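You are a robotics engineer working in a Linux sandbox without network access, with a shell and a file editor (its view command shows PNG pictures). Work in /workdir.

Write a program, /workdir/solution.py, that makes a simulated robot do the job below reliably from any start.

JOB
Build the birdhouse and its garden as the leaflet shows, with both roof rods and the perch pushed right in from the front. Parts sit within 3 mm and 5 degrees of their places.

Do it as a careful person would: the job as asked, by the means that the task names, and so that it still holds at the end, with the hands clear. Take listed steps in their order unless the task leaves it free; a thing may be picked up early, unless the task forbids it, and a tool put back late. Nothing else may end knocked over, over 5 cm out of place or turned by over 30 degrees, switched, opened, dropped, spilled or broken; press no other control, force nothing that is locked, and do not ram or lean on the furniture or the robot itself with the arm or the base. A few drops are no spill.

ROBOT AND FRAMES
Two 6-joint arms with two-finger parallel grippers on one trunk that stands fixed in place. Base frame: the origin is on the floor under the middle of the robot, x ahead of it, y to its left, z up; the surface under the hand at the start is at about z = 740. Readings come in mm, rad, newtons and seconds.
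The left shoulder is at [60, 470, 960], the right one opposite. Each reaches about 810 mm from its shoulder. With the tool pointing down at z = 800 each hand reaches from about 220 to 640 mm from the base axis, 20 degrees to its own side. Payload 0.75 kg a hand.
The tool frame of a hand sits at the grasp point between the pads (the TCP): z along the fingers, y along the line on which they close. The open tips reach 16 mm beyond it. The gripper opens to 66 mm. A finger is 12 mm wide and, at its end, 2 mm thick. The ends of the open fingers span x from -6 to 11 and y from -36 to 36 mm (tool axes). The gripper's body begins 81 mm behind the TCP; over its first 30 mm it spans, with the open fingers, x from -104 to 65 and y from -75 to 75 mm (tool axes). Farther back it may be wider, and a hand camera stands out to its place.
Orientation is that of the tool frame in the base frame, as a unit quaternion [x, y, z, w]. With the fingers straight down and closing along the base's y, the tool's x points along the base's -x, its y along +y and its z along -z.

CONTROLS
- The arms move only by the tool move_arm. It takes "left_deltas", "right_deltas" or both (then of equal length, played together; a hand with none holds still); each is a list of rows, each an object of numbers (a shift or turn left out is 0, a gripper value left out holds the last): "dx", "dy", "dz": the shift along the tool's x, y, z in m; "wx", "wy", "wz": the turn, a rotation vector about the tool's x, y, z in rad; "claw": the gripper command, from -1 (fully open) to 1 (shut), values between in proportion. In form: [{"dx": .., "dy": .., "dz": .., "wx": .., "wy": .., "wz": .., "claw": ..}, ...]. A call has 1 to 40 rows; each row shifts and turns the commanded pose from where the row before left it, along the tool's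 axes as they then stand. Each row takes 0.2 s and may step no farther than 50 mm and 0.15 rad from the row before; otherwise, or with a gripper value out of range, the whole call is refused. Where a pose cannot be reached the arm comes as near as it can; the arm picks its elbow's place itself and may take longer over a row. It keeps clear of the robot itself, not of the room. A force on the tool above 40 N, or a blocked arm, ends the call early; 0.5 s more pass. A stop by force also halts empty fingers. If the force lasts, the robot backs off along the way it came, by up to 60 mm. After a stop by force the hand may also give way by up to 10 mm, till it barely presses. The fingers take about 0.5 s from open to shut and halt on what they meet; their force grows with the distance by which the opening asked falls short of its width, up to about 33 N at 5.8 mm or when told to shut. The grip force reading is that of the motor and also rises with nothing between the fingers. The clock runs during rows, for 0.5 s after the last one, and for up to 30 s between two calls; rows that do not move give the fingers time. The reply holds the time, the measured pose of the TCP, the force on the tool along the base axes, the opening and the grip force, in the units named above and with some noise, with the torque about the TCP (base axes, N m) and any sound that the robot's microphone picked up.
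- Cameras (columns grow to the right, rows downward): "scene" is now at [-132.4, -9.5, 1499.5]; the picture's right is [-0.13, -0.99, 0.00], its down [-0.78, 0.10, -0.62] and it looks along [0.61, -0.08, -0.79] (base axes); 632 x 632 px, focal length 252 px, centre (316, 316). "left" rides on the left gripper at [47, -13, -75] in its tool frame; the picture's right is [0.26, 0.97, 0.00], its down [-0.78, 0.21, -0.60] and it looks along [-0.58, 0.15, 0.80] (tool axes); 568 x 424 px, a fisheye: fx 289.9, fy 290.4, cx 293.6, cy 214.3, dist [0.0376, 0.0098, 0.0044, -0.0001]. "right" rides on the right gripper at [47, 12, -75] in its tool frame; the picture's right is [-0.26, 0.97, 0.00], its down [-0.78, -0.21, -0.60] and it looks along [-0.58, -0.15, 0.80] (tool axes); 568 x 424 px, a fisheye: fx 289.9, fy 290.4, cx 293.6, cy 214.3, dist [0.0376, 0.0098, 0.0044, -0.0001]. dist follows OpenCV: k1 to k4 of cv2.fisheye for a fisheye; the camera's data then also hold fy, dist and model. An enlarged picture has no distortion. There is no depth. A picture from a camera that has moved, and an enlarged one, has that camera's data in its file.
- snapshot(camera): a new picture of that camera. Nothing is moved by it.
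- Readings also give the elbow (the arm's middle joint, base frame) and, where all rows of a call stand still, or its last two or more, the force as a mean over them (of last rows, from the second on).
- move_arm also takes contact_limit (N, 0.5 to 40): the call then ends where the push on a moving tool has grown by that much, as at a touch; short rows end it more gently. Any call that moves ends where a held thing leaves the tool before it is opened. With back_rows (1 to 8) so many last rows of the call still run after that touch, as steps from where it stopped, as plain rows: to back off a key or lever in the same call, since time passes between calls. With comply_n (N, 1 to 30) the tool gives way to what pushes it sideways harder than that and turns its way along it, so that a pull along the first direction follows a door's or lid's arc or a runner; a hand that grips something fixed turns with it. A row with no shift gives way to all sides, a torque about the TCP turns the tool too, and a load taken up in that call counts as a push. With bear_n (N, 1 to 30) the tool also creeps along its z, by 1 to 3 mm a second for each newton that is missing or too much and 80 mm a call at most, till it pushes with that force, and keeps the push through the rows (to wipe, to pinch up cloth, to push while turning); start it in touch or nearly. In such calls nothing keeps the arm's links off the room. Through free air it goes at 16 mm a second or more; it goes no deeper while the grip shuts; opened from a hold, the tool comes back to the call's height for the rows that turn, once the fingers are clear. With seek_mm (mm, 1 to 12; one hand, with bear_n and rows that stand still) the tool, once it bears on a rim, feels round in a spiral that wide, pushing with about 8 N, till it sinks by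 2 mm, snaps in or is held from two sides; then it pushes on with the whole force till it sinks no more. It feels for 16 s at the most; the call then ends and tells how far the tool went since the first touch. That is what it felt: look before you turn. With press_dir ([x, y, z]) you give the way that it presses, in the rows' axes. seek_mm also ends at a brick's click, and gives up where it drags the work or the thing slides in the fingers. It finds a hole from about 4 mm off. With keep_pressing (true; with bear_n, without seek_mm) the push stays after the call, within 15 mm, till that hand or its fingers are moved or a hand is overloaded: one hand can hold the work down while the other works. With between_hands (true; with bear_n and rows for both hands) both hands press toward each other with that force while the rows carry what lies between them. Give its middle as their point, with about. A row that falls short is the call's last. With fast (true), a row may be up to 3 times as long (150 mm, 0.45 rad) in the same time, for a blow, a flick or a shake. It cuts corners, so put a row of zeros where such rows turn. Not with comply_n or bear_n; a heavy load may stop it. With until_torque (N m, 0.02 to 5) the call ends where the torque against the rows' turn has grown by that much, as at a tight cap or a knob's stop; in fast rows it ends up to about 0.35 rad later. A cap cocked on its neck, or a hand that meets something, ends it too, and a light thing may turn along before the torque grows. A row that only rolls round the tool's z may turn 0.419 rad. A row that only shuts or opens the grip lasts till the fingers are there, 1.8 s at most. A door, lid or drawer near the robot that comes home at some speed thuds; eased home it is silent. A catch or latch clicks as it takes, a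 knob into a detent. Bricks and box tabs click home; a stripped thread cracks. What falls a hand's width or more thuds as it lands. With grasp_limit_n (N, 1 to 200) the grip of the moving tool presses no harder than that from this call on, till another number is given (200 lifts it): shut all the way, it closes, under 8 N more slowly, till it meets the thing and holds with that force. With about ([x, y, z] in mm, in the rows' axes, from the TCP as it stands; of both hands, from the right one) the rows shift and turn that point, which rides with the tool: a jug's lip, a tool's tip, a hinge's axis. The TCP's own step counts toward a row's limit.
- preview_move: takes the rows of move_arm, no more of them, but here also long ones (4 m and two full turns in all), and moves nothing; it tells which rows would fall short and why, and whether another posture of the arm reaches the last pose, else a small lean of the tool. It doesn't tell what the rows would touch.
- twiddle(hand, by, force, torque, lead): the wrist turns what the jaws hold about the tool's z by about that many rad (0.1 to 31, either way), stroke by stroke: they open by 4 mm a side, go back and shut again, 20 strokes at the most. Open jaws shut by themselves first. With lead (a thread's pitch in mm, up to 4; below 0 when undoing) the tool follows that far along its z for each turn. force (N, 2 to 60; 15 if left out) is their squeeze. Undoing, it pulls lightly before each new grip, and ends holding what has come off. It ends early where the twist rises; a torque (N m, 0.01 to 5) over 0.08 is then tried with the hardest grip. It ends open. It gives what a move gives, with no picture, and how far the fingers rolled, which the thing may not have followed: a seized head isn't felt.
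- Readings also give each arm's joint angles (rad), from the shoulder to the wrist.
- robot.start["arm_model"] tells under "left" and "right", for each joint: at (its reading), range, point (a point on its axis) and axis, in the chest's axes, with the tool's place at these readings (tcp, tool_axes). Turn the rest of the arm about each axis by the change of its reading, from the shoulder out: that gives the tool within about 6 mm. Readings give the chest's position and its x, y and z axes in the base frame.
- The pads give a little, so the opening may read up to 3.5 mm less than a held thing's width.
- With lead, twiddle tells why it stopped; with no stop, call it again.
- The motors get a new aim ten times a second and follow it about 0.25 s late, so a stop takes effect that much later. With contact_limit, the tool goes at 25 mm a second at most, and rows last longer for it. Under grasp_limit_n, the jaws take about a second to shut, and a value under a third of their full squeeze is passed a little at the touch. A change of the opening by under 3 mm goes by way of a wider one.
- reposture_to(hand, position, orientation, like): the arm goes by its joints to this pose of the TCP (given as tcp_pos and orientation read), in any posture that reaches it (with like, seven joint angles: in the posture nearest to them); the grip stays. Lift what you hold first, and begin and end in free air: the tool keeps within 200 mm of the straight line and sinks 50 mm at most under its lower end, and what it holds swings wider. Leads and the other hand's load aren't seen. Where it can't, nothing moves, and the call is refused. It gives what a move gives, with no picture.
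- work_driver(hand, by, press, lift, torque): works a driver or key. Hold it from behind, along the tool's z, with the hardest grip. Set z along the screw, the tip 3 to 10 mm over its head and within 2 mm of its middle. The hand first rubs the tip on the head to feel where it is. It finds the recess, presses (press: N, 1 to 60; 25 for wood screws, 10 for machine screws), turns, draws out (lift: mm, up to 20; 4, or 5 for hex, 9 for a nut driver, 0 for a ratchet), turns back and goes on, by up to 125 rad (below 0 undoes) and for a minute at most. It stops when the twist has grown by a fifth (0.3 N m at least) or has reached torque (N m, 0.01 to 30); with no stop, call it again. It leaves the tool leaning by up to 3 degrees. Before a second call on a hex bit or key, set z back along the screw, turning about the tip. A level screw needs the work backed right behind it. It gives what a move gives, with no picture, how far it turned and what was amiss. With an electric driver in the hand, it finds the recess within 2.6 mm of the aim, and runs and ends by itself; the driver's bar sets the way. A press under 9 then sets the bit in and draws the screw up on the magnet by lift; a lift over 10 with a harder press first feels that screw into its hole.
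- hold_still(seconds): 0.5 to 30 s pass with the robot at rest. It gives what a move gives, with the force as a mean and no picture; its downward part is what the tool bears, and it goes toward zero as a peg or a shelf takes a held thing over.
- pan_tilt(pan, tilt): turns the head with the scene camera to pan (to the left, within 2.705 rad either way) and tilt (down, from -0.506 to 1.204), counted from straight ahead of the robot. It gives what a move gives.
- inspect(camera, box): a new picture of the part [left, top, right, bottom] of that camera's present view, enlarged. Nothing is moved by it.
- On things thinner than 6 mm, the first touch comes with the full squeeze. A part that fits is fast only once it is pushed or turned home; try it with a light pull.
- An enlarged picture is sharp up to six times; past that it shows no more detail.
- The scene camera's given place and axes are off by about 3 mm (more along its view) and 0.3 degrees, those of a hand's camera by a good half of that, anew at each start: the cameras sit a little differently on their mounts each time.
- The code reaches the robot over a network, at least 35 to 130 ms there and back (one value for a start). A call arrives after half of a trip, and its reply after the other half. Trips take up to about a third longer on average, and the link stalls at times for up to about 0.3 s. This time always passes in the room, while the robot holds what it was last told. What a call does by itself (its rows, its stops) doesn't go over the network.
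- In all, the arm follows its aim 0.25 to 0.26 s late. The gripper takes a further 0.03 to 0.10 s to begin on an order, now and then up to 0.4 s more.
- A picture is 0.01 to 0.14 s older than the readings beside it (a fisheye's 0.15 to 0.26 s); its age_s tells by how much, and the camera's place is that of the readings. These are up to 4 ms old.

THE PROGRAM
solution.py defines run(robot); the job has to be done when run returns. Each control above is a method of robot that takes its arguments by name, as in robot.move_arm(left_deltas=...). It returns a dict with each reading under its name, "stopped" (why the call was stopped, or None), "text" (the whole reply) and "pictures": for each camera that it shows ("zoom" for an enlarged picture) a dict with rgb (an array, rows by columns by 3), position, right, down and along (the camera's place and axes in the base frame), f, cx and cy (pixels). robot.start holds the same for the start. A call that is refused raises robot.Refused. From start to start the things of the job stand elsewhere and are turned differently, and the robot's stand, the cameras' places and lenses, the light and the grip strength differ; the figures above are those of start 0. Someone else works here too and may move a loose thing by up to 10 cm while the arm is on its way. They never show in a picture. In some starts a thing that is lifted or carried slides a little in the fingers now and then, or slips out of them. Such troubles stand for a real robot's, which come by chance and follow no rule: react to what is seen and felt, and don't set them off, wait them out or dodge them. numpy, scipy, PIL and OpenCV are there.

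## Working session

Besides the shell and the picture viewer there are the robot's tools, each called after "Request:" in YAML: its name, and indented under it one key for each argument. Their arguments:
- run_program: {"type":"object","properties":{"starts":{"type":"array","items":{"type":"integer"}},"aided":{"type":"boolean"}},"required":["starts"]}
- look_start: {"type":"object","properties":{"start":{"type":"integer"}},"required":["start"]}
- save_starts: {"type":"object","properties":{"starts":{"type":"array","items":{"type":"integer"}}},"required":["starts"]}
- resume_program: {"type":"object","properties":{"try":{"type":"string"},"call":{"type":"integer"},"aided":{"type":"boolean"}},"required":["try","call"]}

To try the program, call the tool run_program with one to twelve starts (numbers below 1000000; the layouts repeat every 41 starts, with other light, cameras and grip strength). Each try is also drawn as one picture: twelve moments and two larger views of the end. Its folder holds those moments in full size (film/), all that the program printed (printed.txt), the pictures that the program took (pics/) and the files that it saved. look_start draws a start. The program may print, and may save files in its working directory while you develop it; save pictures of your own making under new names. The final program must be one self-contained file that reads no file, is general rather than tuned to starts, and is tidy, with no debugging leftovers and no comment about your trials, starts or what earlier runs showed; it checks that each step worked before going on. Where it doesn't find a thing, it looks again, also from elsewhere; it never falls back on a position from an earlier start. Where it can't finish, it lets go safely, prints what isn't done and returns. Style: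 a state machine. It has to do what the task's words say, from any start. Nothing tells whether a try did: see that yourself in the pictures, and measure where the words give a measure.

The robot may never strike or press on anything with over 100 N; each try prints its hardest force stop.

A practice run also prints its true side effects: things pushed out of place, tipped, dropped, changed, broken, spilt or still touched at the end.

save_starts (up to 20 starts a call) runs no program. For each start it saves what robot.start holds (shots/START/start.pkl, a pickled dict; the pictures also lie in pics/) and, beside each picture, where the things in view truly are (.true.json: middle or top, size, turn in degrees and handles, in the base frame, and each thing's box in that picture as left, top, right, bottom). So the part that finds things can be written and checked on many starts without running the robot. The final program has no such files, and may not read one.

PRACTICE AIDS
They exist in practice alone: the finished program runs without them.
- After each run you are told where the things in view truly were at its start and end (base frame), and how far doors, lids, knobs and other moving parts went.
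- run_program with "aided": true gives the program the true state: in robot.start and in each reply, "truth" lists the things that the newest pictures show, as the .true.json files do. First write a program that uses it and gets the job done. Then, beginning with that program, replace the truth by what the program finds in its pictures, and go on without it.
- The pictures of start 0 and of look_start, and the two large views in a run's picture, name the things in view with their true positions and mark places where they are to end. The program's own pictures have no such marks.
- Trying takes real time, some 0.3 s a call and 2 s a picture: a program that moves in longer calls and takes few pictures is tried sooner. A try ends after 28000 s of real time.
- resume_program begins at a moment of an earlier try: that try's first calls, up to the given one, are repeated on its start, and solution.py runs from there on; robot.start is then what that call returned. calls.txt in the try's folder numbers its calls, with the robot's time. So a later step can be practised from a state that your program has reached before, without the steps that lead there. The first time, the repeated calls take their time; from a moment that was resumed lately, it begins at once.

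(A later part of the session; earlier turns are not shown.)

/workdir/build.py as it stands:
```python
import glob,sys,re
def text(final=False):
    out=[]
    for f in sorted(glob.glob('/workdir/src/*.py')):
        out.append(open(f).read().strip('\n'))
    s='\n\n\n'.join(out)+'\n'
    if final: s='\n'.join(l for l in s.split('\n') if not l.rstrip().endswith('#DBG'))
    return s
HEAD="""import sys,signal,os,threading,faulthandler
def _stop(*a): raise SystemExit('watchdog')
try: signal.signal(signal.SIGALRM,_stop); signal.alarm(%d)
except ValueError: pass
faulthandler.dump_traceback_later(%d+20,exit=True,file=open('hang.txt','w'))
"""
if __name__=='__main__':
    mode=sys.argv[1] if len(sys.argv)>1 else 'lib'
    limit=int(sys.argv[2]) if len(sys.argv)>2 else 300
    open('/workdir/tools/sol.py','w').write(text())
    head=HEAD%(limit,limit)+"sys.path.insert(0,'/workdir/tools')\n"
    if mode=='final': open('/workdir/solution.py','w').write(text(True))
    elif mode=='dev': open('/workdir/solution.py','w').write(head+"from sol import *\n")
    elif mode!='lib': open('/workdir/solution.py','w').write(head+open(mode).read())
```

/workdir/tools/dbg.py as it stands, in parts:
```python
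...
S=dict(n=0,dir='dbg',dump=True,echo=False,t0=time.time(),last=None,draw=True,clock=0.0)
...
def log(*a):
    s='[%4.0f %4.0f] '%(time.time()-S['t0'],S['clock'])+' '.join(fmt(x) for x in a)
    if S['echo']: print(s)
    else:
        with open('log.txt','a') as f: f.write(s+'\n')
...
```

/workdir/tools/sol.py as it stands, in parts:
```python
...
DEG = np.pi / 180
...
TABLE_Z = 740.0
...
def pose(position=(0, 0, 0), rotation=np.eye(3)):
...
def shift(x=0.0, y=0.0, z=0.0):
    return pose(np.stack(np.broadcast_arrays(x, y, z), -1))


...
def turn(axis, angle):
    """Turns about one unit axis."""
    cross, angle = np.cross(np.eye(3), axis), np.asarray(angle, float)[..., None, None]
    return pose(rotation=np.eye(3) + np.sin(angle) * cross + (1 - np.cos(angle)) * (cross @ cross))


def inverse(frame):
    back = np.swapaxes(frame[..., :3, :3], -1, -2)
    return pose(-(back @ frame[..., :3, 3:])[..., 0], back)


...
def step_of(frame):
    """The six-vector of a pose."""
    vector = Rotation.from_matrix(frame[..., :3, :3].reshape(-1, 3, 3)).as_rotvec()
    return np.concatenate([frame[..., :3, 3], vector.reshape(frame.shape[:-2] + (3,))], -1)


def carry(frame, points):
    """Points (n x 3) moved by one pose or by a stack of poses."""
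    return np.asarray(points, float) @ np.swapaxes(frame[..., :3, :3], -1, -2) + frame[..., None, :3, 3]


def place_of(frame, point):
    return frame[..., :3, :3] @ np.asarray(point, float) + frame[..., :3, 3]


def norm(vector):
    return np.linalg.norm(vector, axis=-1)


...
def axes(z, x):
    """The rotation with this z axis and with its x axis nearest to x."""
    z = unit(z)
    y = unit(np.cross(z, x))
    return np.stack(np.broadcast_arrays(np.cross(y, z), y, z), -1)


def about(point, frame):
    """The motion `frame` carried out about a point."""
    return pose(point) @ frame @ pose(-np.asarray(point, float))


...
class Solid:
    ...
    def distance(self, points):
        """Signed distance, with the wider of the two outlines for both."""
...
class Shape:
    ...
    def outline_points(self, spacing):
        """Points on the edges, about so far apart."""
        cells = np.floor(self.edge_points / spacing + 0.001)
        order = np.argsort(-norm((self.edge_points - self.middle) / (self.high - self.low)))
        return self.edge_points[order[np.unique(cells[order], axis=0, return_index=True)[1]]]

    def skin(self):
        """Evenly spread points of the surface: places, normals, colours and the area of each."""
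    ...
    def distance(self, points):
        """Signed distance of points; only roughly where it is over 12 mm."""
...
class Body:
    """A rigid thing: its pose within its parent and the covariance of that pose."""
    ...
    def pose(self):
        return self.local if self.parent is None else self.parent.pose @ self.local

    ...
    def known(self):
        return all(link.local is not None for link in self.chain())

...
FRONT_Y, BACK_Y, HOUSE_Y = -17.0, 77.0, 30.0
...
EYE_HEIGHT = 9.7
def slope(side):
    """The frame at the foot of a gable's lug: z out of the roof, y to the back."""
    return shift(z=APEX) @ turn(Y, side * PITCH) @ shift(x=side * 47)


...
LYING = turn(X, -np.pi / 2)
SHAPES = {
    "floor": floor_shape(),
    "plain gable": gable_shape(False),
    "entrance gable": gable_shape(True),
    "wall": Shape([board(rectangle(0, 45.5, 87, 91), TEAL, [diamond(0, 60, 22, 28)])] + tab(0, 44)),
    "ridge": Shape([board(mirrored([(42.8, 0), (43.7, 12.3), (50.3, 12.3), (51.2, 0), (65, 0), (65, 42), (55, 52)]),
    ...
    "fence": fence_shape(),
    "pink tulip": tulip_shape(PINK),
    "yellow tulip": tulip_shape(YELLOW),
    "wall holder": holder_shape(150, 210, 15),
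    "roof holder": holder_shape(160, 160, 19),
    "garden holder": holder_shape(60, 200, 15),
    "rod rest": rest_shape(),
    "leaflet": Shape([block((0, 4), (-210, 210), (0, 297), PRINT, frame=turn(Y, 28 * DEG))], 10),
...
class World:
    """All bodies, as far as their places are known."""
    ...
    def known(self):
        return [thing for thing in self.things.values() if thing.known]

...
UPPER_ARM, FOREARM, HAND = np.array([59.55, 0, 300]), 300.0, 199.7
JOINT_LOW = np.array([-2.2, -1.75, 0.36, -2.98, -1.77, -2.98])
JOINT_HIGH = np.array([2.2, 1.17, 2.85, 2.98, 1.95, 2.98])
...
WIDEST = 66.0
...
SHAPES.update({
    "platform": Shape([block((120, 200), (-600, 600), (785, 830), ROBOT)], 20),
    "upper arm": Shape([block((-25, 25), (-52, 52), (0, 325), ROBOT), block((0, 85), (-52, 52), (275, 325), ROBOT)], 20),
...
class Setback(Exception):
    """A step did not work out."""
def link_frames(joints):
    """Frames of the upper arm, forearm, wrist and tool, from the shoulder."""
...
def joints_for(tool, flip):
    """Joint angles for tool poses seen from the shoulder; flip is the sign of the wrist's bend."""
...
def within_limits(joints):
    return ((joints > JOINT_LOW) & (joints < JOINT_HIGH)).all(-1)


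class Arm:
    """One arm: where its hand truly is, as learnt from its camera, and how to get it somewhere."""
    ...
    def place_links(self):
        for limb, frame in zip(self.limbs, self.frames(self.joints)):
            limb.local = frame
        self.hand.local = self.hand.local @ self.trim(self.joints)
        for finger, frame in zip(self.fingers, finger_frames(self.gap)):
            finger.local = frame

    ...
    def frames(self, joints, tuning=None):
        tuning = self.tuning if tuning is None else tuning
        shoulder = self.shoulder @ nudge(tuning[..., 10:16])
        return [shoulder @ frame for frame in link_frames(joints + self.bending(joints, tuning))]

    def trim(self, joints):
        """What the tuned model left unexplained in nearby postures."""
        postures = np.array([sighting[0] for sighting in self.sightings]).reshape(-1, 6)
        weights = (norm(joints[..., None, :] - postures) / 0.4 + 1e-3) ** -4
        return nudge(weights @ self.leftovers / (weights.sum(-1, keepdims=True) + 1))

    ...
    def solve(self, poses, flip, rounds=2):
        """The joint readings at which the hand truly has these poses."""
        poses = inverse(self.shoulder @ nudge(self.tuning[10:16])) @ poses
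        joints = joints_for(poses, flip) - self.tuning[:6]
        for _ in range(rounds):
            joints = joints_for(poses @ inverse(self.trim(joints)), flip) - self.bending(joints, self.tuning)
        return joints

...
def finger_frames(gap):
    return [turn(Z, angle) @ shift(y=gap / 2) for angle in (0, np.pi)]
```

View /workdir/v/a.png

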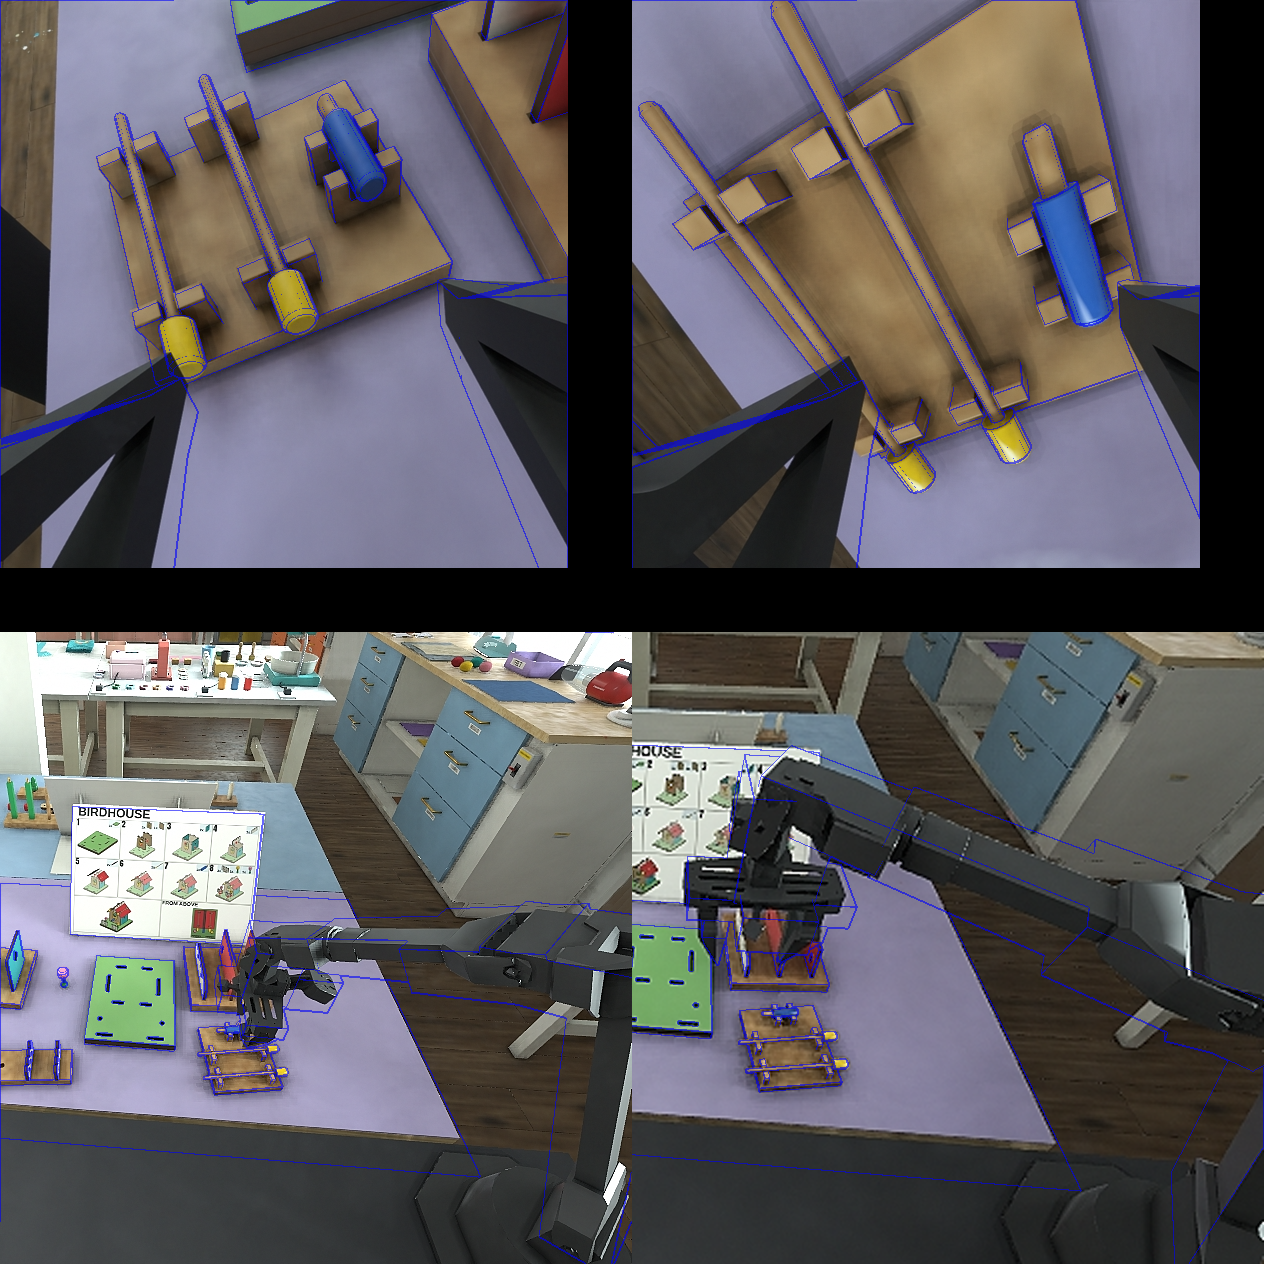

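```bash
cd /workdir && sed -i 's/block((120, 200), (-600, 600), (785, 830), ROBOT)/block((110, 190), (-600, 600), (785, 818), ROBOT)/' src/e_arm.py && cat > src/f_plan.py <<'EOF'
# ---------------------------------------------------------------- planning

PAD = np.array([4.0, 0, 10])
PROBES = {}


def probes(shape):
    """Points that stand for a shape's surface in tests of clearance."""
    if shape not in PROBES:
        PROBES[shape] = np.vstack([shape.outline_points(np.clip(shape.radius / 11, 4, 20)), shape.skin()[0][::2]])
    return PROBES[shape]


def clearance(shape, frames, obstacles, table=True):
    """For each pose of a shape, its distance from the obstacles and the table; 25 mm at most."""
    result = np.full(len(frames), 25.0)
    middles = place_of(frames, shape.middle)
    low = middles[:, 2] < TABLE_Z + shape.radius + 25
    if table and low.any():
        result[low] = np.minimum(carry(frames[low], probes(shape))[..., 2].min(1) - TABLE_Z, 25)
    for body in obstacles:
        back = inverse(body.pose)
        beyond = np.abs(carry(back, middles) - body.shape.middle) - (body.shape.high - body.shape.low) / 2
        near = norm(np.maximum(beyond, 0)) < shape.radius + 20
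        if near.any():
            result[near] = np.minimum(result[near], body.shape.distance(carry(back @ frames[near], probes(shape))).min(1))
    return result


def room(world, arm, joints, gap, touched=(), load=None):
    """The room to spare around an arm in each posture. The fingers may meet the touched things.

    The load is a thing in the hand with its pose there.
    """
    things = [thing for thing in world.known() if thing is not arm.held and (load is None or thing is not load[0])]
    things += [link for link in world.links if link not in arm.limbs + arm.fingers]
    _, fore, wrist, tool = arm.frames(joints)
    tool = tool @ arm.trim(joints)
    spare = [clearance(SHAPES["forearm"], fore, things) - 10, clearance(SHAPES["wrist"], wrist, things) - 8,
             clearance(SHAPES["palm"], tool, things) - 4]
    things = [thing for thing in things if thing not in touched]
    spare += [clearance(SHAPES["finger"], tool @ frame, things) for frame in finger_frames(gap)]
    if load is not None:
        spare.append(clearance(load[0].shape, tool @ load[1], things))
    return np.min(spare, 0)


def strain(joints):
    """How awkward sequences of postures (.. x n x 6) are for fine work; infinite where they can't be held."""
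    margin = np.minimum(joints - JOINT_LOW, JOINT_HIGH - joints)
    bend = np.abs(joints[..., 4])
    cost = (6 * np.maximum(0.25 - margin, 0).sum(-1) + 2 * np.maximum(1.0 - joints[..., 2], 0)
            + 8 * np.maximum(0.55 - bend, 0))
    broken = np.abs(np.diff(joints, axis=-2)).max((-1, -2), initial=0) > 1.2
    return np.where((margin < 0).any((-1, -2)) | (bend < 0.2).any(-1) | broken, np.inf, cost.max(-1))


def easiest(arm, poses):
    """For sequences of tool poses (m x n), the joints and strain with the better bend of the wrist."""
    joints = np.stack([arm.solve(poses, flip, 0) for flip in (1, -1)])
    costs = strain(joints) + np.array([[0], [0.7]])
    better = np.argmin(costs, 0), np.arange(len(poses))
    return joints[better], costs[better]


def route(world, arm, goal, gap, margin=18):
    """Corners in joint space that take an arm and its load to the goal posture clear of everything."""
    load = None if arm.held is None else (arm.held, arm.held.local)

    def raised(joints, height):
        frame = link_frames(joints)[3]
        wrist = place_of(frame, -HAND * Z)
        lifted = wrist + height * Z
        lifted[:2] *= min(1, np.sqrt(max(max(norm(wrist), 560) ** 2 - lifted[2] ** 2, 1)) / norm(lifted[:2]))
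        result = joints_for(pose(lifted - wrist) @ frame, np.sign(joints[4]))
        if np.abs(result - joints)[3:].max() > 1 or not within_limits(result):
            result[3:] = joints[3:]
        return np.clip(result, JOINT_LOW, JOINT_HIGH) if height else joints

    ends = np.array([arm.joints, goal])
    spare_at_ends, places = room(world, arm, ends, gap, load=load), link_frames(ends)[3][:, :3, 3]
    options = []
    for first, second in ((0, 0), (40, 40), (90, 40), (40, 90), (110, 110), (170, 110), (110, 170), (190, 190), (270, 270)):
        corners = np.array([arm.joints, raised(arm.joints, first / 2), raised(arm.joints, first),
                            raised(goal, second), raised(goal, second / 2), goal])
        path = np.vstack([np.linspace(a, b, int(np.abs((b - a) * (40, 40, 40, 16, 20, 10)).max()) + 2)[1:]
                          for a, b in zip(corners, corners[1:])])
        away = norm(link_frames(path)[3][:, None, :3, 3] - places)
        wanted = np.minimum((spare_at_ends - 1.5 + 0.1 * np.maximum(away - 30, 0)).min(1), min(margin, 14))
        shortfall = (wanted - room(world, arm, path, gap, load=load)).max()
        if shortfall <= 0:
            return corners[1:]
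        options.append((shortfall, corners[1:]))
    shortfall, corners = min(options, key=lambda option: option[0])
    log("  route short by", shortfall, spare_at_ends)  #DBG
    if shortfall > 9:
        raise Setback(f"the {arm.side} arm has no clear way")
    return corners


def board_grips(spots):
    """Tool poses on a board and their costs, from rows of (x, z, least tilt, most tilt, best tilt, cost)."""
    poses, costs = [], []
    for x, z, least, most, best, cost in spots:
        for side, tilt, roll in itertools.product((1, -1), np.arange(least, most + 1, 7.5), (0, np.pi)):
            poses.append(shift(side * x, 0, z) @ turn(Y, np.pi + side * tilt * DEG) @ turn(Z, roll) @ pose(-PAD))
            costs.append(cost + ((tilt - best) / 45) ** 2)
    return np.array(poses), np.array(costs)


def round_grips(spots, frame):
    """The same around a turned part's axis, from rows of (place on the axis, least, most and best tilt, cost)."""
    poses, costs = [], []
    for z, least, most, best, cost in spots:
        for around, tilt, roll in itertools.product(np.arange(24) * 15 * DEG, range(least, most + 1, 15), (0, np.pi)):
            poses.append(frame @ shift(z=z) @ turn(Z, around) @ turn(Y, tilt * DEG) @ turn(Z, roll) @ pose(-PAD))
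            costs.append(cost + ((tilt - best) / 45) ** 2)
    return np.array(poses), np.array(costs)


HALF_TURN = turn(Z, np.array([0, np.pi]))
GABLE_GRIPS = board_grips([(0, 114, 0, 60, 0, 0), (36, 92, -30, 75, 20, 3)])
TULIP_GRIPS = round_grips([(37, 105, 180, 150, 0)], np.eye(4))
# For each shape: its grips, its width at them, the fingers' opening for it, and the turns that leave it the same.
HANDLING = {
    SHAPES["plain gable"]: (GABLE_GRIPS, 6, 22, HALF_TURN),
    SHAPES["entrance gable"]: (GABLE_GRIPS, 6, 26, HALF_TURN[:1]),
    SHAPES["wall"]: (board_grips([(0, 81, 0, 60, 0, 0), (20, 80, -60, 60, 0, 0.8)]), 6, 22, HALF_TURN),
    SHAPES["ridge"]: (board_grips([(0, 29, 0, 60, 0, 0), (13, 36, -60, 60, 0, 0.7)]), 6, 22, HALF_TURN),
    SHAPES["roof"]: (board_grips([(59, z, 45, 90, 70, abs(z) / 60) for z in (0, 12, 24, 34)]), 6, 22,
                     np.concatenate([HALF_TURN, HALF_TURN @ turn(X, np.pi)])),
    SHAPES["rod"]: (round_grips([(-9, 15, 90, 45, 0)], LYING), 14, 28, turn(Y, np.arange(24) * 15 * DEG)),
    SHAPES["perch"]: (round_grips([(-33, 15, 75, 35, 0.3), (-19, 15, 90, 35, 0)], LYING), 13, 24,
                      turn(Y, np.arange(24) * 15 * DEG)),
    SHAPES["fence"]: (board_grips([(0, 23, 0, 60, 0, 0), (8, 24, -60, 60, 0, 0.3)]), 6, 22, HALF_TURN),
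    SHAPES["pink tulip"]: (TULIP_GRIPS, 22, 40, turn(Z, np.arange(24) * 15 * DEG)),
    SHAPES["yellow tulip"]: (TULIP_GRIPS, 22, 40, turn(Z, np.arange(24) * 15 * DEG)),
}


class Seat:
    """A part's place on a base, the way out of it, and how far along that way the part first meets it."""

    def __init__(self, part, local, out, depth, base="floor"):
        self.part, self.local, self.out, self.depth, self.base = part, local, np.asarray(out, float), depth, base

    def stages(self):
        """The motions, in the base's frame, from the seat to the stages of the way in."""
        return pose(np.outer([self.depth + 25, self.depth, 0], self.out))


class WallSeat(Seat):
    """A wall only just fits between the gables: it comes down askew inside the house and is then squared."""

    def __init__(self, part, side):
        super().__init__(part, shift(52 * side, HOUSE_Y) @ turn(Z, np.pi / 2), Z, 8.5)
        self.side = side

    def stages(self):
        askew = shift(x=-22 * self.side) @ about(self.local[:3, 3], turn(Z, 25 * DEG))
        return np.array([shift(z=125) @ askew, shift(z=60) @ askew, shift(z=14) @ askew, shift(-22 * self.side, 0, 14),
                         shift(z=self.depth), np.eye(4)])


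def roof_seat(part, side):
    frame = shift(y=HOUSE_Y) @ slope(side)
    return Seat(part, frame @ pose(3 * Z, np.c_[Y, Z, X]), frame[:3, 2], 20)


def rod_seat(part, side):
    return Seat(part, shift(y=HOUSE_Y - 65) @ slope(side) @ shift(z=EYE_HEIGHT), -Y, 128)


# The leaflet's steps in their order.
SEATS = [Seat("plain gable", shift(y=BACK_Y), Z, 8.5), Seat("entrance gable", shift(y=FRONT_Y), Z, 8.5),
         WallSeat("first wall", 1), WallSeat("second wall", -1),
         Seat("ridge", shift(0, HOUSE_Y, 107.7) @ turn(Z, np.pi / 2), Z, 27),
         roof_seat("first roof panel", -1), roof_seat("second roof panel", 1),
         rod_seat("first rod", -1), rod_seat("second rod", 1),
         Seat("perch", shift(0, FRONT_Y - 9, 44), -Y, 16),
         Seat("first fence", shift(48, -93), Z, 8.5), Seat("second fence", shift(-48, -93), Z, 8.5),
         Seat("pink tulip", shift(-60, -58), Z, 8), Seat("yellow tulip", shift(60, -58), Z, 8)]
STANDOFF, LIFT = 50.0, 28.0


def pick_poses(tools):
    """The tool's stages around grips: standing off, half way, gripping and lifted."""
    return np.stack([tools @ shift(z=-STANDOFF), tools @ shift(z=-STANDOFF / 2), tools, shift(z=LIFT) @ tools], -3)


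def place_poses(world, seat, holds):
    """The tool's stages on the way into a seat and back from it, for tool poses in the seat's frame."""
    poses = world[seat.base].pose @ seat.stages() @ seat.local @ holds[:, None]
    return np.concatenate([poses, poses[:, -1:] @ shift(z=-30)], 1)


def tightness(spare):
    return np.inf if spare < 0.3 else 2 * max(1 - spare / 6, 0)


def place_tightness(world, arm, seat, joints):
    part = world[seat.part]
    return tightness(room(world, arm, joints, HANDLING[part.shape][1] + 4, [part]).min())


def plan_transfer(world, arms, seat, avoid=()):
    """The cheapest (cost, arm, grip, flip) that both picks a part where it is and brings it into its seat."""
    part = world[seat.part]
    (grips, grip_costs), width, opening, twins = HANDLING[part.shape]
    holds = (twins @ grips[:, None]).reshape(-1, 4, 4)
    _, first, hold_index = np.unique(np.round(holds, 2) + 0.0, axis=0, return_index=True, return_inverse=True)
    holds, hold_index = holds[first], hold_index.reshape(len(grips), len(twins))
    best = (np.inf, None, None, None)
    for arm in arms:
        picks, places = pick_poses(part.pose @ grips), place_poses(world, seat, holds)
        (pick_joints, pick_costs), (place_joints, place_costs) = easiest(arm, picks), easiest(arm, places)
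        pick_costs = pick_costs + grip_costs
        for side, grip in avoid:
            pick_costs += (side == arm.side) * 2 * np.exp(-norm(step_of(inverse(grip) @ grips)[:, 3:]) / 0.3)
        picks_checked, places_checked = set(), set()
        for _ in range(700):
            totals = pick_costs[:, None] + place_costs[hold_index]
            pick, twin = np.unravel_index(np.argmin(totals), totals.shape)
            place = hold_index[pick, twin]
            if totals[pick, twin] >= best[0]:
                break
            if pick not in picks_checked:
                picks_checked.add(pick)
                joints = arm.solve(picks[pick], np.sign(pick_joints[pick, 0, 4]), 1)
                pick_costs[pick] += tightness(room(world, arm, joints, opening, [part]).min())
            elif place not in places_checked:
                places_checked.add(place)
                joints = arm.solve(places[place], np.sign(place_joints[place, 0, 4]), 1)
                place_costs[place] += place_tightness(world, arm, seat, joints)
            else:
                best = (totals[pick, twin], arm, grips[pick], np.sign(pick_joints[pick, 0, 4]))
                note("plan", seat.part, arm.side, pick_costs[pick], place_costs[place], picks[pick, 2], places[place, -2], pick_joints[pick, 2], place_joints[place, -2], len(picks_checked), len(places_checked))  #DBG
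    return best


def plan_placing(world, arm, seat):
    """For the part as it is held, the best turn that leaves it the same and the wrist's bend to go with it."""
    twins = HANDLING[arm.held.shape][3]
    poses = place_poses(world, seat, twins @ inverse(arm.held.local))
    joints, costs = easiest(arm, poses)
    flips = np.sign(joints[:, 0, 4])
    for twin in np.nonzero(np.isfinite(costs))[0]:
        spare = room(world, arm, arm.solve(poses[twin], flips[twin]), arm.gap + 3).min()
        costs[twin] += tightness(spare + 2)
    if not np.isfinite(costs.min()):
        raise Setback(f"the {seat.part} cannot go in as it is held")
    return twins[np.argmin(costs)], flips[np.argmin(costs)]


def vantage(world, arm, target, distance, azimuth, elevation, roll=0.0, spare=14):
    """The posture that has a hand's camera look at a point from about this far and this direction."""
    changes = np.array(list(itertools.product(np.arange(-3, 4) * 0.3, np.arange(-2, 4) * 0.2, np.arange(-3, 4) * 0.4, (0, 0.25, 0.6))))
    around, up = azimuth + changes[:, 0], np.clip(elevation + changes[:, 1], 0.15, 1.5)
    out = np.c_[np.cos(around) * np.cos(up), np.sin(around) * np.cos(up), np.sin(up)]
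    eyes = pose(target + out * distance * (1 + changes[:, 3:]), axes(-out, -Z)) @ turn(Z, roll + changes[:, 2])
    tools = eyes @ inverse(pose(arm.camera.local[:3, 3], axes((-0.3, 0.08 * arm.sign, 0.95), X)))
    joints = arm.solve(tools, 1, 1)
    costs = strain(joints[:, None]) + (changes ** 2 * (2, 4, 1, 4)).sum(1)
    for index in np.array_split(np.argsort(costs)[:min(np.isfinite(costs).sum(), 200)], 10):
        clear = room(world, arm, joints[index], WIDEST) >= spare if len(index) else np.zeros(0, bool)
        if clear.any():
            return joints[index[np.argmax(clear)]]
    raise Setback(f"the {arm.side} hand cannot get a view")
EOF
cat >> tools/dbg.py <<'EOF'
_note2=note
def note(what,*a):
    if what=='plan':
        S['plan']='%s %s pick %.1f place %.1f zpick %s xz %.1f zplace %s xz %.1f q %s %s checks %d %d'%(a[0],a[1],a[2],a[3],a[4][:3,2],a[4][2,0],a[5][:3,2],a[5][2,0],a[6],a[7],a[8],a[9])
        if not S['echo']: log('  plan',S['plan'])
    else: _note2(what,*a)
EOF
cat > tools/truth.py <<'EOF'
from sol import *
import json,pickle
def world_of(k):
    class R: start=pickle.load(open(f'/workdir/shots/{k}/start.pkl','rb'))
    T=[]
    for c in ('scene','left','right'): T+=json.load(open(f'/workdir/shots/{k}/pics/000_{c}.true.json'))['things']
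    def g(n):
        o=[]
        for t in T:
            if t['name']==n and not any(t['centre']==u['centre'] for u in o): o.append(t)
        return [pose(t['centre'])@turn(Z,t['yaw']*DEG) for t in o]
    W=World()
    def put(n,L,off,z=None):
        if L:
            W[n].local=L[0]@off
            if z: W[n].local[2,3]=z
    put('floor',g('birdhouse floor'),shift(z=9));put('wall holder',g('plain gable'),shift(y=-81),740);put('roof holder',g('ridge board'),shift(y=-54),740)
    put('garden holder',sorted(g('picket fence'),key=lambda f:f[1,3]),shift(y=75),740)
    put('rod rest',sorted(g('roof rod'),key=lambda f:f[0,3]),shift(45,-4),740)
    put('perch',g('perch'),shift(y=12));t=g('wooden tulip');put('pink tulip',t,shift(z=-19));put('yellow tulip',t[1:],shift(z=-19))
    W['leaflet'].local=shift(W['rod rest'].pose[0,3]+300,-50,740)
    L,A=Arm(R,'left'),Arm(R,'right');L.other=A;A.other=L
    W.links=L.limbs+L.fingers+A.limbs+A.fingers+[Body('platform',SHAPES['platform'],None,np.eye(4))]
    return W,L,A
EOF
cat > exp/t5.py <<'EOF'
import sys,time; sys.path.insert(0,'tools')
from truth import *
import dbg
dbg.S.update(echo=True,dump=False,dir='/tmp/dbg')
k=int(sys.argv[1]);W,L,A=world_of(k)
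if len(sys.argv)>2: W['floor'].local=shift(float(sys.argv[2]),float(sys.argv[3]),758)@turn(Z,float(sys.argv[4])*DEG)
for a in (L,A):
    a.joints=np.array([a.sign*0.3,-0.5,2,0,1.5,0]);a.place_links()
for a in (L,A):
    a.joints=vantage(W,a,place_of(W['floor'].pose,(0,20,60)),380,a.sign*1.9,0.45);a.place_links();print(a.joints,a.hand.pose[:3,3])
for s in SEATS:
    t=time.time();dbg.S['plan']=s.part+' NONE'
    r=plan_transfer(W,[L,A],s);print('%.1fs'%(time.time()-t),dbg.S['plan'])
    W[s.part].parent=W['floor'];W[s.part].local=s.local
EOF
python3 build.py && timeout 300 python3 exp/t5.py 6
```

```text
[-0.25  0.01  2.11 -1.01  0.88  1.66] [400.23 249.37 964.8 ]
[ 0.29  0.02  2.1   1.01  0.86 -1.63] [ 400.54 -236.28  965.61]
0.4s plain gable left pick 2.7 place 0.1 zpick [ 0.87 -0.02 -0.5 ] xz 0.9 zplace [-0.02 -0.87 -0.5 ] xz 0.9 q [-0.2   0.23  2.44  2.85  0.59  0.15] [-0.53  0.94  1.03 -1.2   0.94 -1.44] checks 1 1
0.0s entrance gable left pick 0.2 place 0.1 zpick [ 0.38 -0.01 -0.92] xz -0.4 zplace [-0.01 -0.38 -0.92] xz -0.4 q [-0.29  0.25  1.92  0.19  0.59 -0.41] [-0.79  0.76  1.04 -0.32  1.08  0.91] checks 1 1
0.0s first wall NONE
0.5s second wall NONE
1.0s ridge right pick 1.6 place 0.4 zpick [ 0.61  0.03 -0.79] xz 0.6 zplace [ 0.61 -0.01 -0.79] xz 0.6 q [ 0.8   0.71  1.61 -0.98  0.52 -1.6 ] [ 1.04  0.83  0.92 -0.63  1.12 -1.88] checks 10 1
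0.5s first roof panel right pick 0.5 place 1.9 zpick [ 0.79  0.04 -0.61] xz 0.8 zplace [ 0.8   0.45 -0.39] xz 0.5 q [ 0.85  0.56  2.05 -1.86  0.63 -0.66] [ 1.12  0.68  1.62 -1.95  0.6   0.13] checks 47 21
0.9s second roof panel right pick 0.6 place 2.6 zpick [ 0.86  0.05 -0.5 ] xz -0.9 zplace [ 0.86 -0.4  -0.32] xz -0.6 q [ 0.75  0.54  2.22 -2.23  0.78  2.8 ] [ 1.23  1.05  0.91 -1.23  1.53  1.02] checks 49 29
0.9s first rod right pick 0.5 place 1.7 zpick [-0.08  0.49 -0.87] xz 0.5 zplace [ 0.51  0.29 -0.81] xz 0.5 q [0.38 0.37 2.35 1.09 0.58 0.81] [ 1.08  0.71  1.22 -0.49  0.73 -1.66] checks 104 44
0.4s second rod right pick 0.5 place 0.0 zpick [-0.08  0.49 -0.87] xz 0.5 zplace [ 0.5  -0.08 -0.86] xz 0.5 q [0.35 0.44 2.18 0.96 0.64 0.94] [ 1.08  0.67  1.25 -0.57  1.1  -1.84] checks 62 1
1.6s perch NONE
0.7s first fence NONE
0.4s second fence left pick 0.7 place 0.0 zpick [-0.5  -0.04 -0.87] xz -0.5 zplace [-0.01 -0.5  -0.87] xz -0.5 q [-0.68  0.62  1.71 -0.38  1.23  2.58] [-0.78  0.59  1.75 -0.76  0.55  1.42] checks 26 38
0.2s pink tulip left pick 0.0 place 0.1 zpick [-0.24 -0.44 -0.87] xz 0.5 zplace [ 0.48 -0.14 -0.87] xz 0.5 q [-0.44  0.86  1.22 -0.57  1.17 -1.24] [-1.01  0.59  1.71  0.7   0.54  1.86] checks 2 18
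0.1s yellow tulip left pick 0.1 place 0.0 zpick [ 0.34  0.62 -0.71] xz -0.7 zplace [ 0.68 -0.19 -0.71] xz -0.7 q [-0.83  0.4   2.34  0.95  0.97 -2.68] [-1.18  0.87  1.27  0.99  0.72 -1.59] checks 3 12
```

```bash
cd /workdir && cat > exp/t6.py <<'EOF'
import sys,time; sys.path.insert(0,'tools')
from truth import *
import dbg
dbg.S.update(echo=True,dump=False,dir='/tmp/dbg')
W,L,A=world_of(6)
for a in (L,A):
    a.joints=np.array([a.sign*0.3,-0.5,2,0,1.5,0]);a.place_links()
def parts(tool,gap,part):
    th=[t for t in W.known() if t is not part]
    return np.round(clearance(SHAPES['palm'],tool,th)),np.round(np.min([clearance(SHAPES['finger'],tool@f,th) for f in finger_frames(gap)],0))
for s in SEATS:
    p=W[s.part];(G,C),w,o,tw=HANDLING[p.shape]
    if s.part in sys.argv[1:]:
        for g in G:
            P=place_poses(W,s,g[None])[0]
            if P[-1][0,2]<-0.1 or (s.part=='perch' and (abs(g[0,2])>0.01 or g[2,2]>0)) or P[-1][2,0]<0 and s.part!='perch': continue
            print(s.part,place_of(g,PAD).round(),P[-1][:3,2],'x%.1f'%P[-1][2,0],[float(easiest(a,P[None])[1][0].round(1)) for a in (L,A)],*parts(P,w+4,p),'pick',*parts(pick_poses(p.pose@g)[2:3],o,p))
    p.parent=W['floor'];p.local=s.local
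EOF
timeout 300 python3 exp/t6.py "second wall" perch
```

```text
second wall [ 0.  0. 81.] [ 0. -0. -1.] x0.0 [inf, inf] [25. 25. 25. 25. 25. 25. 25.] [25. 25. 10. 16. 14. 12. 22.] pick [25.] [25.]
second wall [ 0.  0. 81.] [ 0. -0. -1.] x0.0 [inf, inf] [25. 25. 25. 25. 25. 25. 25.] [25. 25. 10. 16. 14. 12. 22.] pick [25.] [25.]
second wall [ 0.  0. 81.] [ 0.13 -0.   -0.99] x0.1 [inf, inf] [25. 25. 25. 25. 25. 23. 25.] [25. 25.  4. 12. 11.  6. 13.] pick [25.] [25.]
second wall [ 0.  0. 81.] [ 0.26 -0.   -0.97] x0.3 [inf, inf] [25. 25. 25. 25. 25. 17. 25.] [25. 24.  0.  5.  3. -1. 11.] pick [25.] [25.]
second wall [ 0.  0. 81.] [ 0.38 -0.01 -0.92] x0.4 [inf, inf] [25. 25. 23. 24. 19. 12. 25.] [25. 21. -2.  1. -2. -2.  4.] pick [25.] [25.]
second wall [ 0.  0. 81.] [ 0.5  -0.01 -0.87] x0.5 [inf, inf] [25. 25. 14. 20. 15. 14. 25.] [25. 18. -2. -2. -2. -3. -1.] pick [25.] [25.]
second wall [ 0.  0. 81.] [ 0.61 -0.01 -0.79] x0.6 [2.1, inf] [25. 25. 11. 17. 12. 12. 25.] [25. 14. -2. -3. -3. -3. -2.] pick [25.] [25.]
second wall [ 0.  0. 81.] [ 0.71 -0.01 -0.71] x0.7 [0.8, inf] [25. 25.  6. 14. 14. 11. 25.] [25. 12. -3. -2. -2. -3. -2.] pick [25.] [25.]
second wall [ 0.  0. 81.] [ 0.79 -0.01 -0.61] x0.8 [0.8, 2.1] [25. 25.  6. 14. 13. 11. 25.] [25. 12. -3. -3. -2. -2. -2.] pick [25.] [25.]
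second wall [ 0.  0. 81.] [ 0.87 -0.02 -0.5 ] x0.9 [1.0, 2.0] [25. 18. 10. 14. 13. 12. 25.] [25.  7. -3. -3. -3. -3. -2.] pick [25.] [25.]
second wall [20.  0. 80.] [ 0.87 -0.02 -0.5 ] x0.9 [1.1, inf] [25. 15. -2.  5.  3.  2. 19.] [25.  8. -3. -2. -3. -3. -2.] pick [25.] [25.]
second wall [20.  0. 80.] [ 0.79 -0.01 -0.61] x0.8 [0.9, inf] [25. 22. -1.  2.  2. -0. 19.] [25. 12. -3. -3. -3. -3. -2.] pick [25.] [25.]
second wall [20.  0. 80.] [ 0.71 -0.01 -0.71] x0.7 [1.1, inf] [25. 25.  1.  6.  7.  2. 20.] [25. 16. -2. -2. -2. -2. -2.] pick [25.] [25.]
second wall [20.  0. 80.] [ 0.61 -0.01 -0.79] x0.6 [2.9, inf] [25. 25.  4.  8.  7.  4. 22.] [25. 16. -2. -1. -2. -2. -2.] pick [25.] [25.]
second wall [20.  0. 80.] [ 0.5  -0.01 -0.87] x0.5 [inf, inf] [25. 25. 13. 13.  8.  1. 25.] [25. 16. -1.  4.  4. -0.  5.] pick [25.] [25.]
second wall [20.  0. 80.] [ 0.38 -0.01 -0.92] x0.4 [inf, inf] [25. 25. 20. 22. 17.  9. 25.] [25. 16.  5. 12. 12.  9. 12.] pick [25.] [25.]
second wall [20.  0. 80.] [ 0.26 -0.   -0.97] x0.3 [inf, inf] [25. 25. 25. 25. 25. 19. 25.] [25. 17. 11. 16. 15. 14. 19.] pick [25.] [25.]
second wall [20.  0. 80.] [ 0.13 -0.   -0.99] x0.1 [inf, inf] [25. 25. 25. 25. 25. 25. 25.] [25. 17.  8. 10. 10.  9. 17.] pick [25.] [25.]
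second wall [20.  0. 80.] [ 0. -0. -1.] x0.0 [inf, inf] [25. 25. 25. 25. 25. 25. 25.] [25. 16.  5.  4.  5.  2. 12.] pick [25.] [25.]
second wall [-20.   0.  80.] [ 0. -0. -1.] x0.0 [inf, inf] [25. 25. 25. 25. 25. 25. 25.] [25. 12. -0. -0. -0. -1.  8.] pick [25.] [25.]
second wall [-20.   0.  80.] [ 0.13 -0.   -0.99] x0.1 [inf, inf] [25. 25. 25. 25. 25. 23. 25.] [25. 12. -2. -2. -2. -2.  3.] pick [25.] [25.]
second wall [-20.   0.  80.] [ 0.26 -0.   -0.97] x0.3 [inf, inf] [25. 25. 25. 25. 25. 20. 25.] [25. 12. -2. -3. -2. -2. -2.] pick [25.] [25.]
second wall [-20.   0.  80.] [ 0.38 -0.01 -0.92] x0.4 [inf, inf] [25. 25. 22. 25. 25. 18. 25.] [25. 12. -3. -3. -2. -2. -2.] pick [25.] [25.]
second wall [-20.   0.  80.] [ 0.5  -0.01 -0.87] x0.5 [inf, inf] [25. 25. 14. 25. 24. 17. 25.] [25. 12. -3. -2. -2. -3. -2.] pick [25.] [25.]
second wall [-20.   0.  80.] [ 0.61 -0.01 -0.79] x0.6 [1.4, inf] [25. 25. 13. 25. 24. 17. 25.] [25. 12. -3. -3. -3. -3. -2.] pick [25.] [25.]
second wall [-20.   0.  80.] [ 0.71 -0.01 -0.71] x0.7 [0.7, 1.9] [25. 25. 14. 25. 24. 18. 25.] [25. 10. -3. -3. -3. -3. -2.] pick [25.] [25.]
second wall [-20.   0.  80.] [ 0.79 -0.01 -0.61] x0.8 [0.8, 1.6] [25. 25. 15. 25. 25. 19. 25.] [25.  7. -3. -3. -2. -2. -2.] pick [25.] [25.]
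second wall [-20.   0.  80.] [ 0.87 -0.02 -0.5 ] x0.9 [1.0, 1.5] [25. 25. 18. 25. 25. 22. 25.] [25.  3. -3. -2. -2. -2. -3.] pick [25.] [25.]
perch [  0. -33.  -0.] [ 0.97 -0.02 -0.26] x-1.0 [0.2, 0.5] [23. 23. 23. 25.] [25. 25. 23. 25.] pick [-14.] [-3.]
perch [  0. -33.  -0.] [ 0.97 -0.02 -0.26] x1.0 [0.3, 0.6] [-20. -20. -20. -12.] [25. 25. 25. 25.] pick [-57.] [-3.]
perch [  0. -33.  -0.] [ 0.87 -0.02 -0.5 ] x-0.9 [0.0, 0.0] [25. 25. 25. 25.] [25. 25. 21. 25.] pick [11.] [-3.]
perch [  0. -33.  -0.] [ 0.87 -0.02 -0.5 ] x0.9 [0.0, 0.0] [14. 14. 14. 25.] [25. 25. 25. 25.] pick [-23.] [-3.]
perch [  0. -33.  -0.] [ 0.71 -0.01 -0.71] x-0.7 [0.0, 0.0] [25. 25. 25. 25.] [25. 25. 19. 25.] pick [25.] [-3.]
perch [  0. -33.  -0.] [ 0.71 -0.01 -0.71] x0.7 [0.0, 0.0] [25. 25. 25. 25.] [25. 25. 24. 25.] pick [14.] [-3.]
perch [  0. -33.  -0.] [ 0.5  -0.01 -0.87] x-0.5 [0.0, 0.0] [25. 14. 12. 25.] [25. 19.  4. 15.] pick [25.] [-3.]
perch [  0. -33.  -0.] [ 0.5  -0.01 -0.87] x0.5 [0.0, 0.0] [25. 22. 12. 25.] [25. 25. 11. 22.] pick [25.] [-3.]
perch [  0. -33.  -0.] [ 0.26 -0.   -0.97] x-0.3 [0.0, 0.1] [ 7. -0. -0. 19.] [25.  3.  1.  6.] pick [25.] [-3.]
perch [  0. -33.  -0.] [ 0.26 -0.   -0.97] x0.3 [0.0, 0.0] [18.  1. -0. 12.] [25. 11.  1.  6.] pick [25.] [-3.]
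perch [  0. -19.  -0.] [ 0.97 -0.02 -0.26] x-1.0 [0.3, 0.6] [23. 23. 23. 25.] [25. 25.  9. 25.] pick [-14.] [-3.]
perch [  0. -19.  -0.] [ 0.97 -0.02 -0.26] x1.0 [0.4, 0.7] [-20. -20. -20. -12.] [25. 25. 11. 25.] pick [-57.] [-3.]
perch [  0. -19.  -0.] [ 0.87 -0.02 -0.5 ] x-0.9 [0.0, 0.0] [25. 25. 25. 25.] [25. 23.  7. 25.] pick [11.] [-2.]
perch [  0. -19.  -0.] [ 0.87 -0.02 -0.5 ] x0.9 [0.0, 0.1] [14. 14. 14. 25.] [25. 25. 11. 25.] pick [-23.] [-3.]
perch [  0. -19.  -0.] [ 0.71 -0.01 -0.71] x-0.7 [0.0, 0.0] [25. 25. 19. 25.] [25. 21.  5. 20.] pick [25.] [-1.]
perch [  0. -19.  -0.] [ 0.71 -0.01 -0.71] x0.7 [0.0, 0.0] [25. 25. 18. 25.] [25. 25. 10. 25.] pick [14.] [-3.]
perch [  0. -19.  -0.] [ 0.5  -0.01 -0.87] x-0.5 [0.0, 0.0] [22. 14. 10. 25.] [25.  6.  1.  6.] pick [25.] [-2.]
perch [  0. -19.  -0.] [ 0.5  -0.01 -0.87] x0.5 [0.0, 0.0] [25. 14.  6. 18.] [25. 13.  2. 10.] pick [25.] [-3.]
perch [  0. -19.  -0.] [ 0.26 -0.   -0.97] x-0.3 [0.0, 0.3] [-0. -0. -2. 13.] [14.  1. -3. -0.] pick [25.] [-2.]
perch [  0. -19.  -0.] [ 0.26 -0.   -0.97] x0.3 [0.0, 0.1] [12.  1. -1.  6.] [21.  1.  1.  5.] pick [25.] [-3.]
perch [  0. -19.  -0.] [ 0. -0. -1.] x-0.0 [1.2, 3.3] [-0. -2. -2. -2.] [ 1. -2. -3. -3.] pick [25.] [-3.]
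perch [  0. -19.  -0.] [ 0. -0. -1.] x0.0 [0.9, 2.2] [-2. -3. -3.  4.] [ 5. -0. -3. -3.] pick [25.] [-3.]
```

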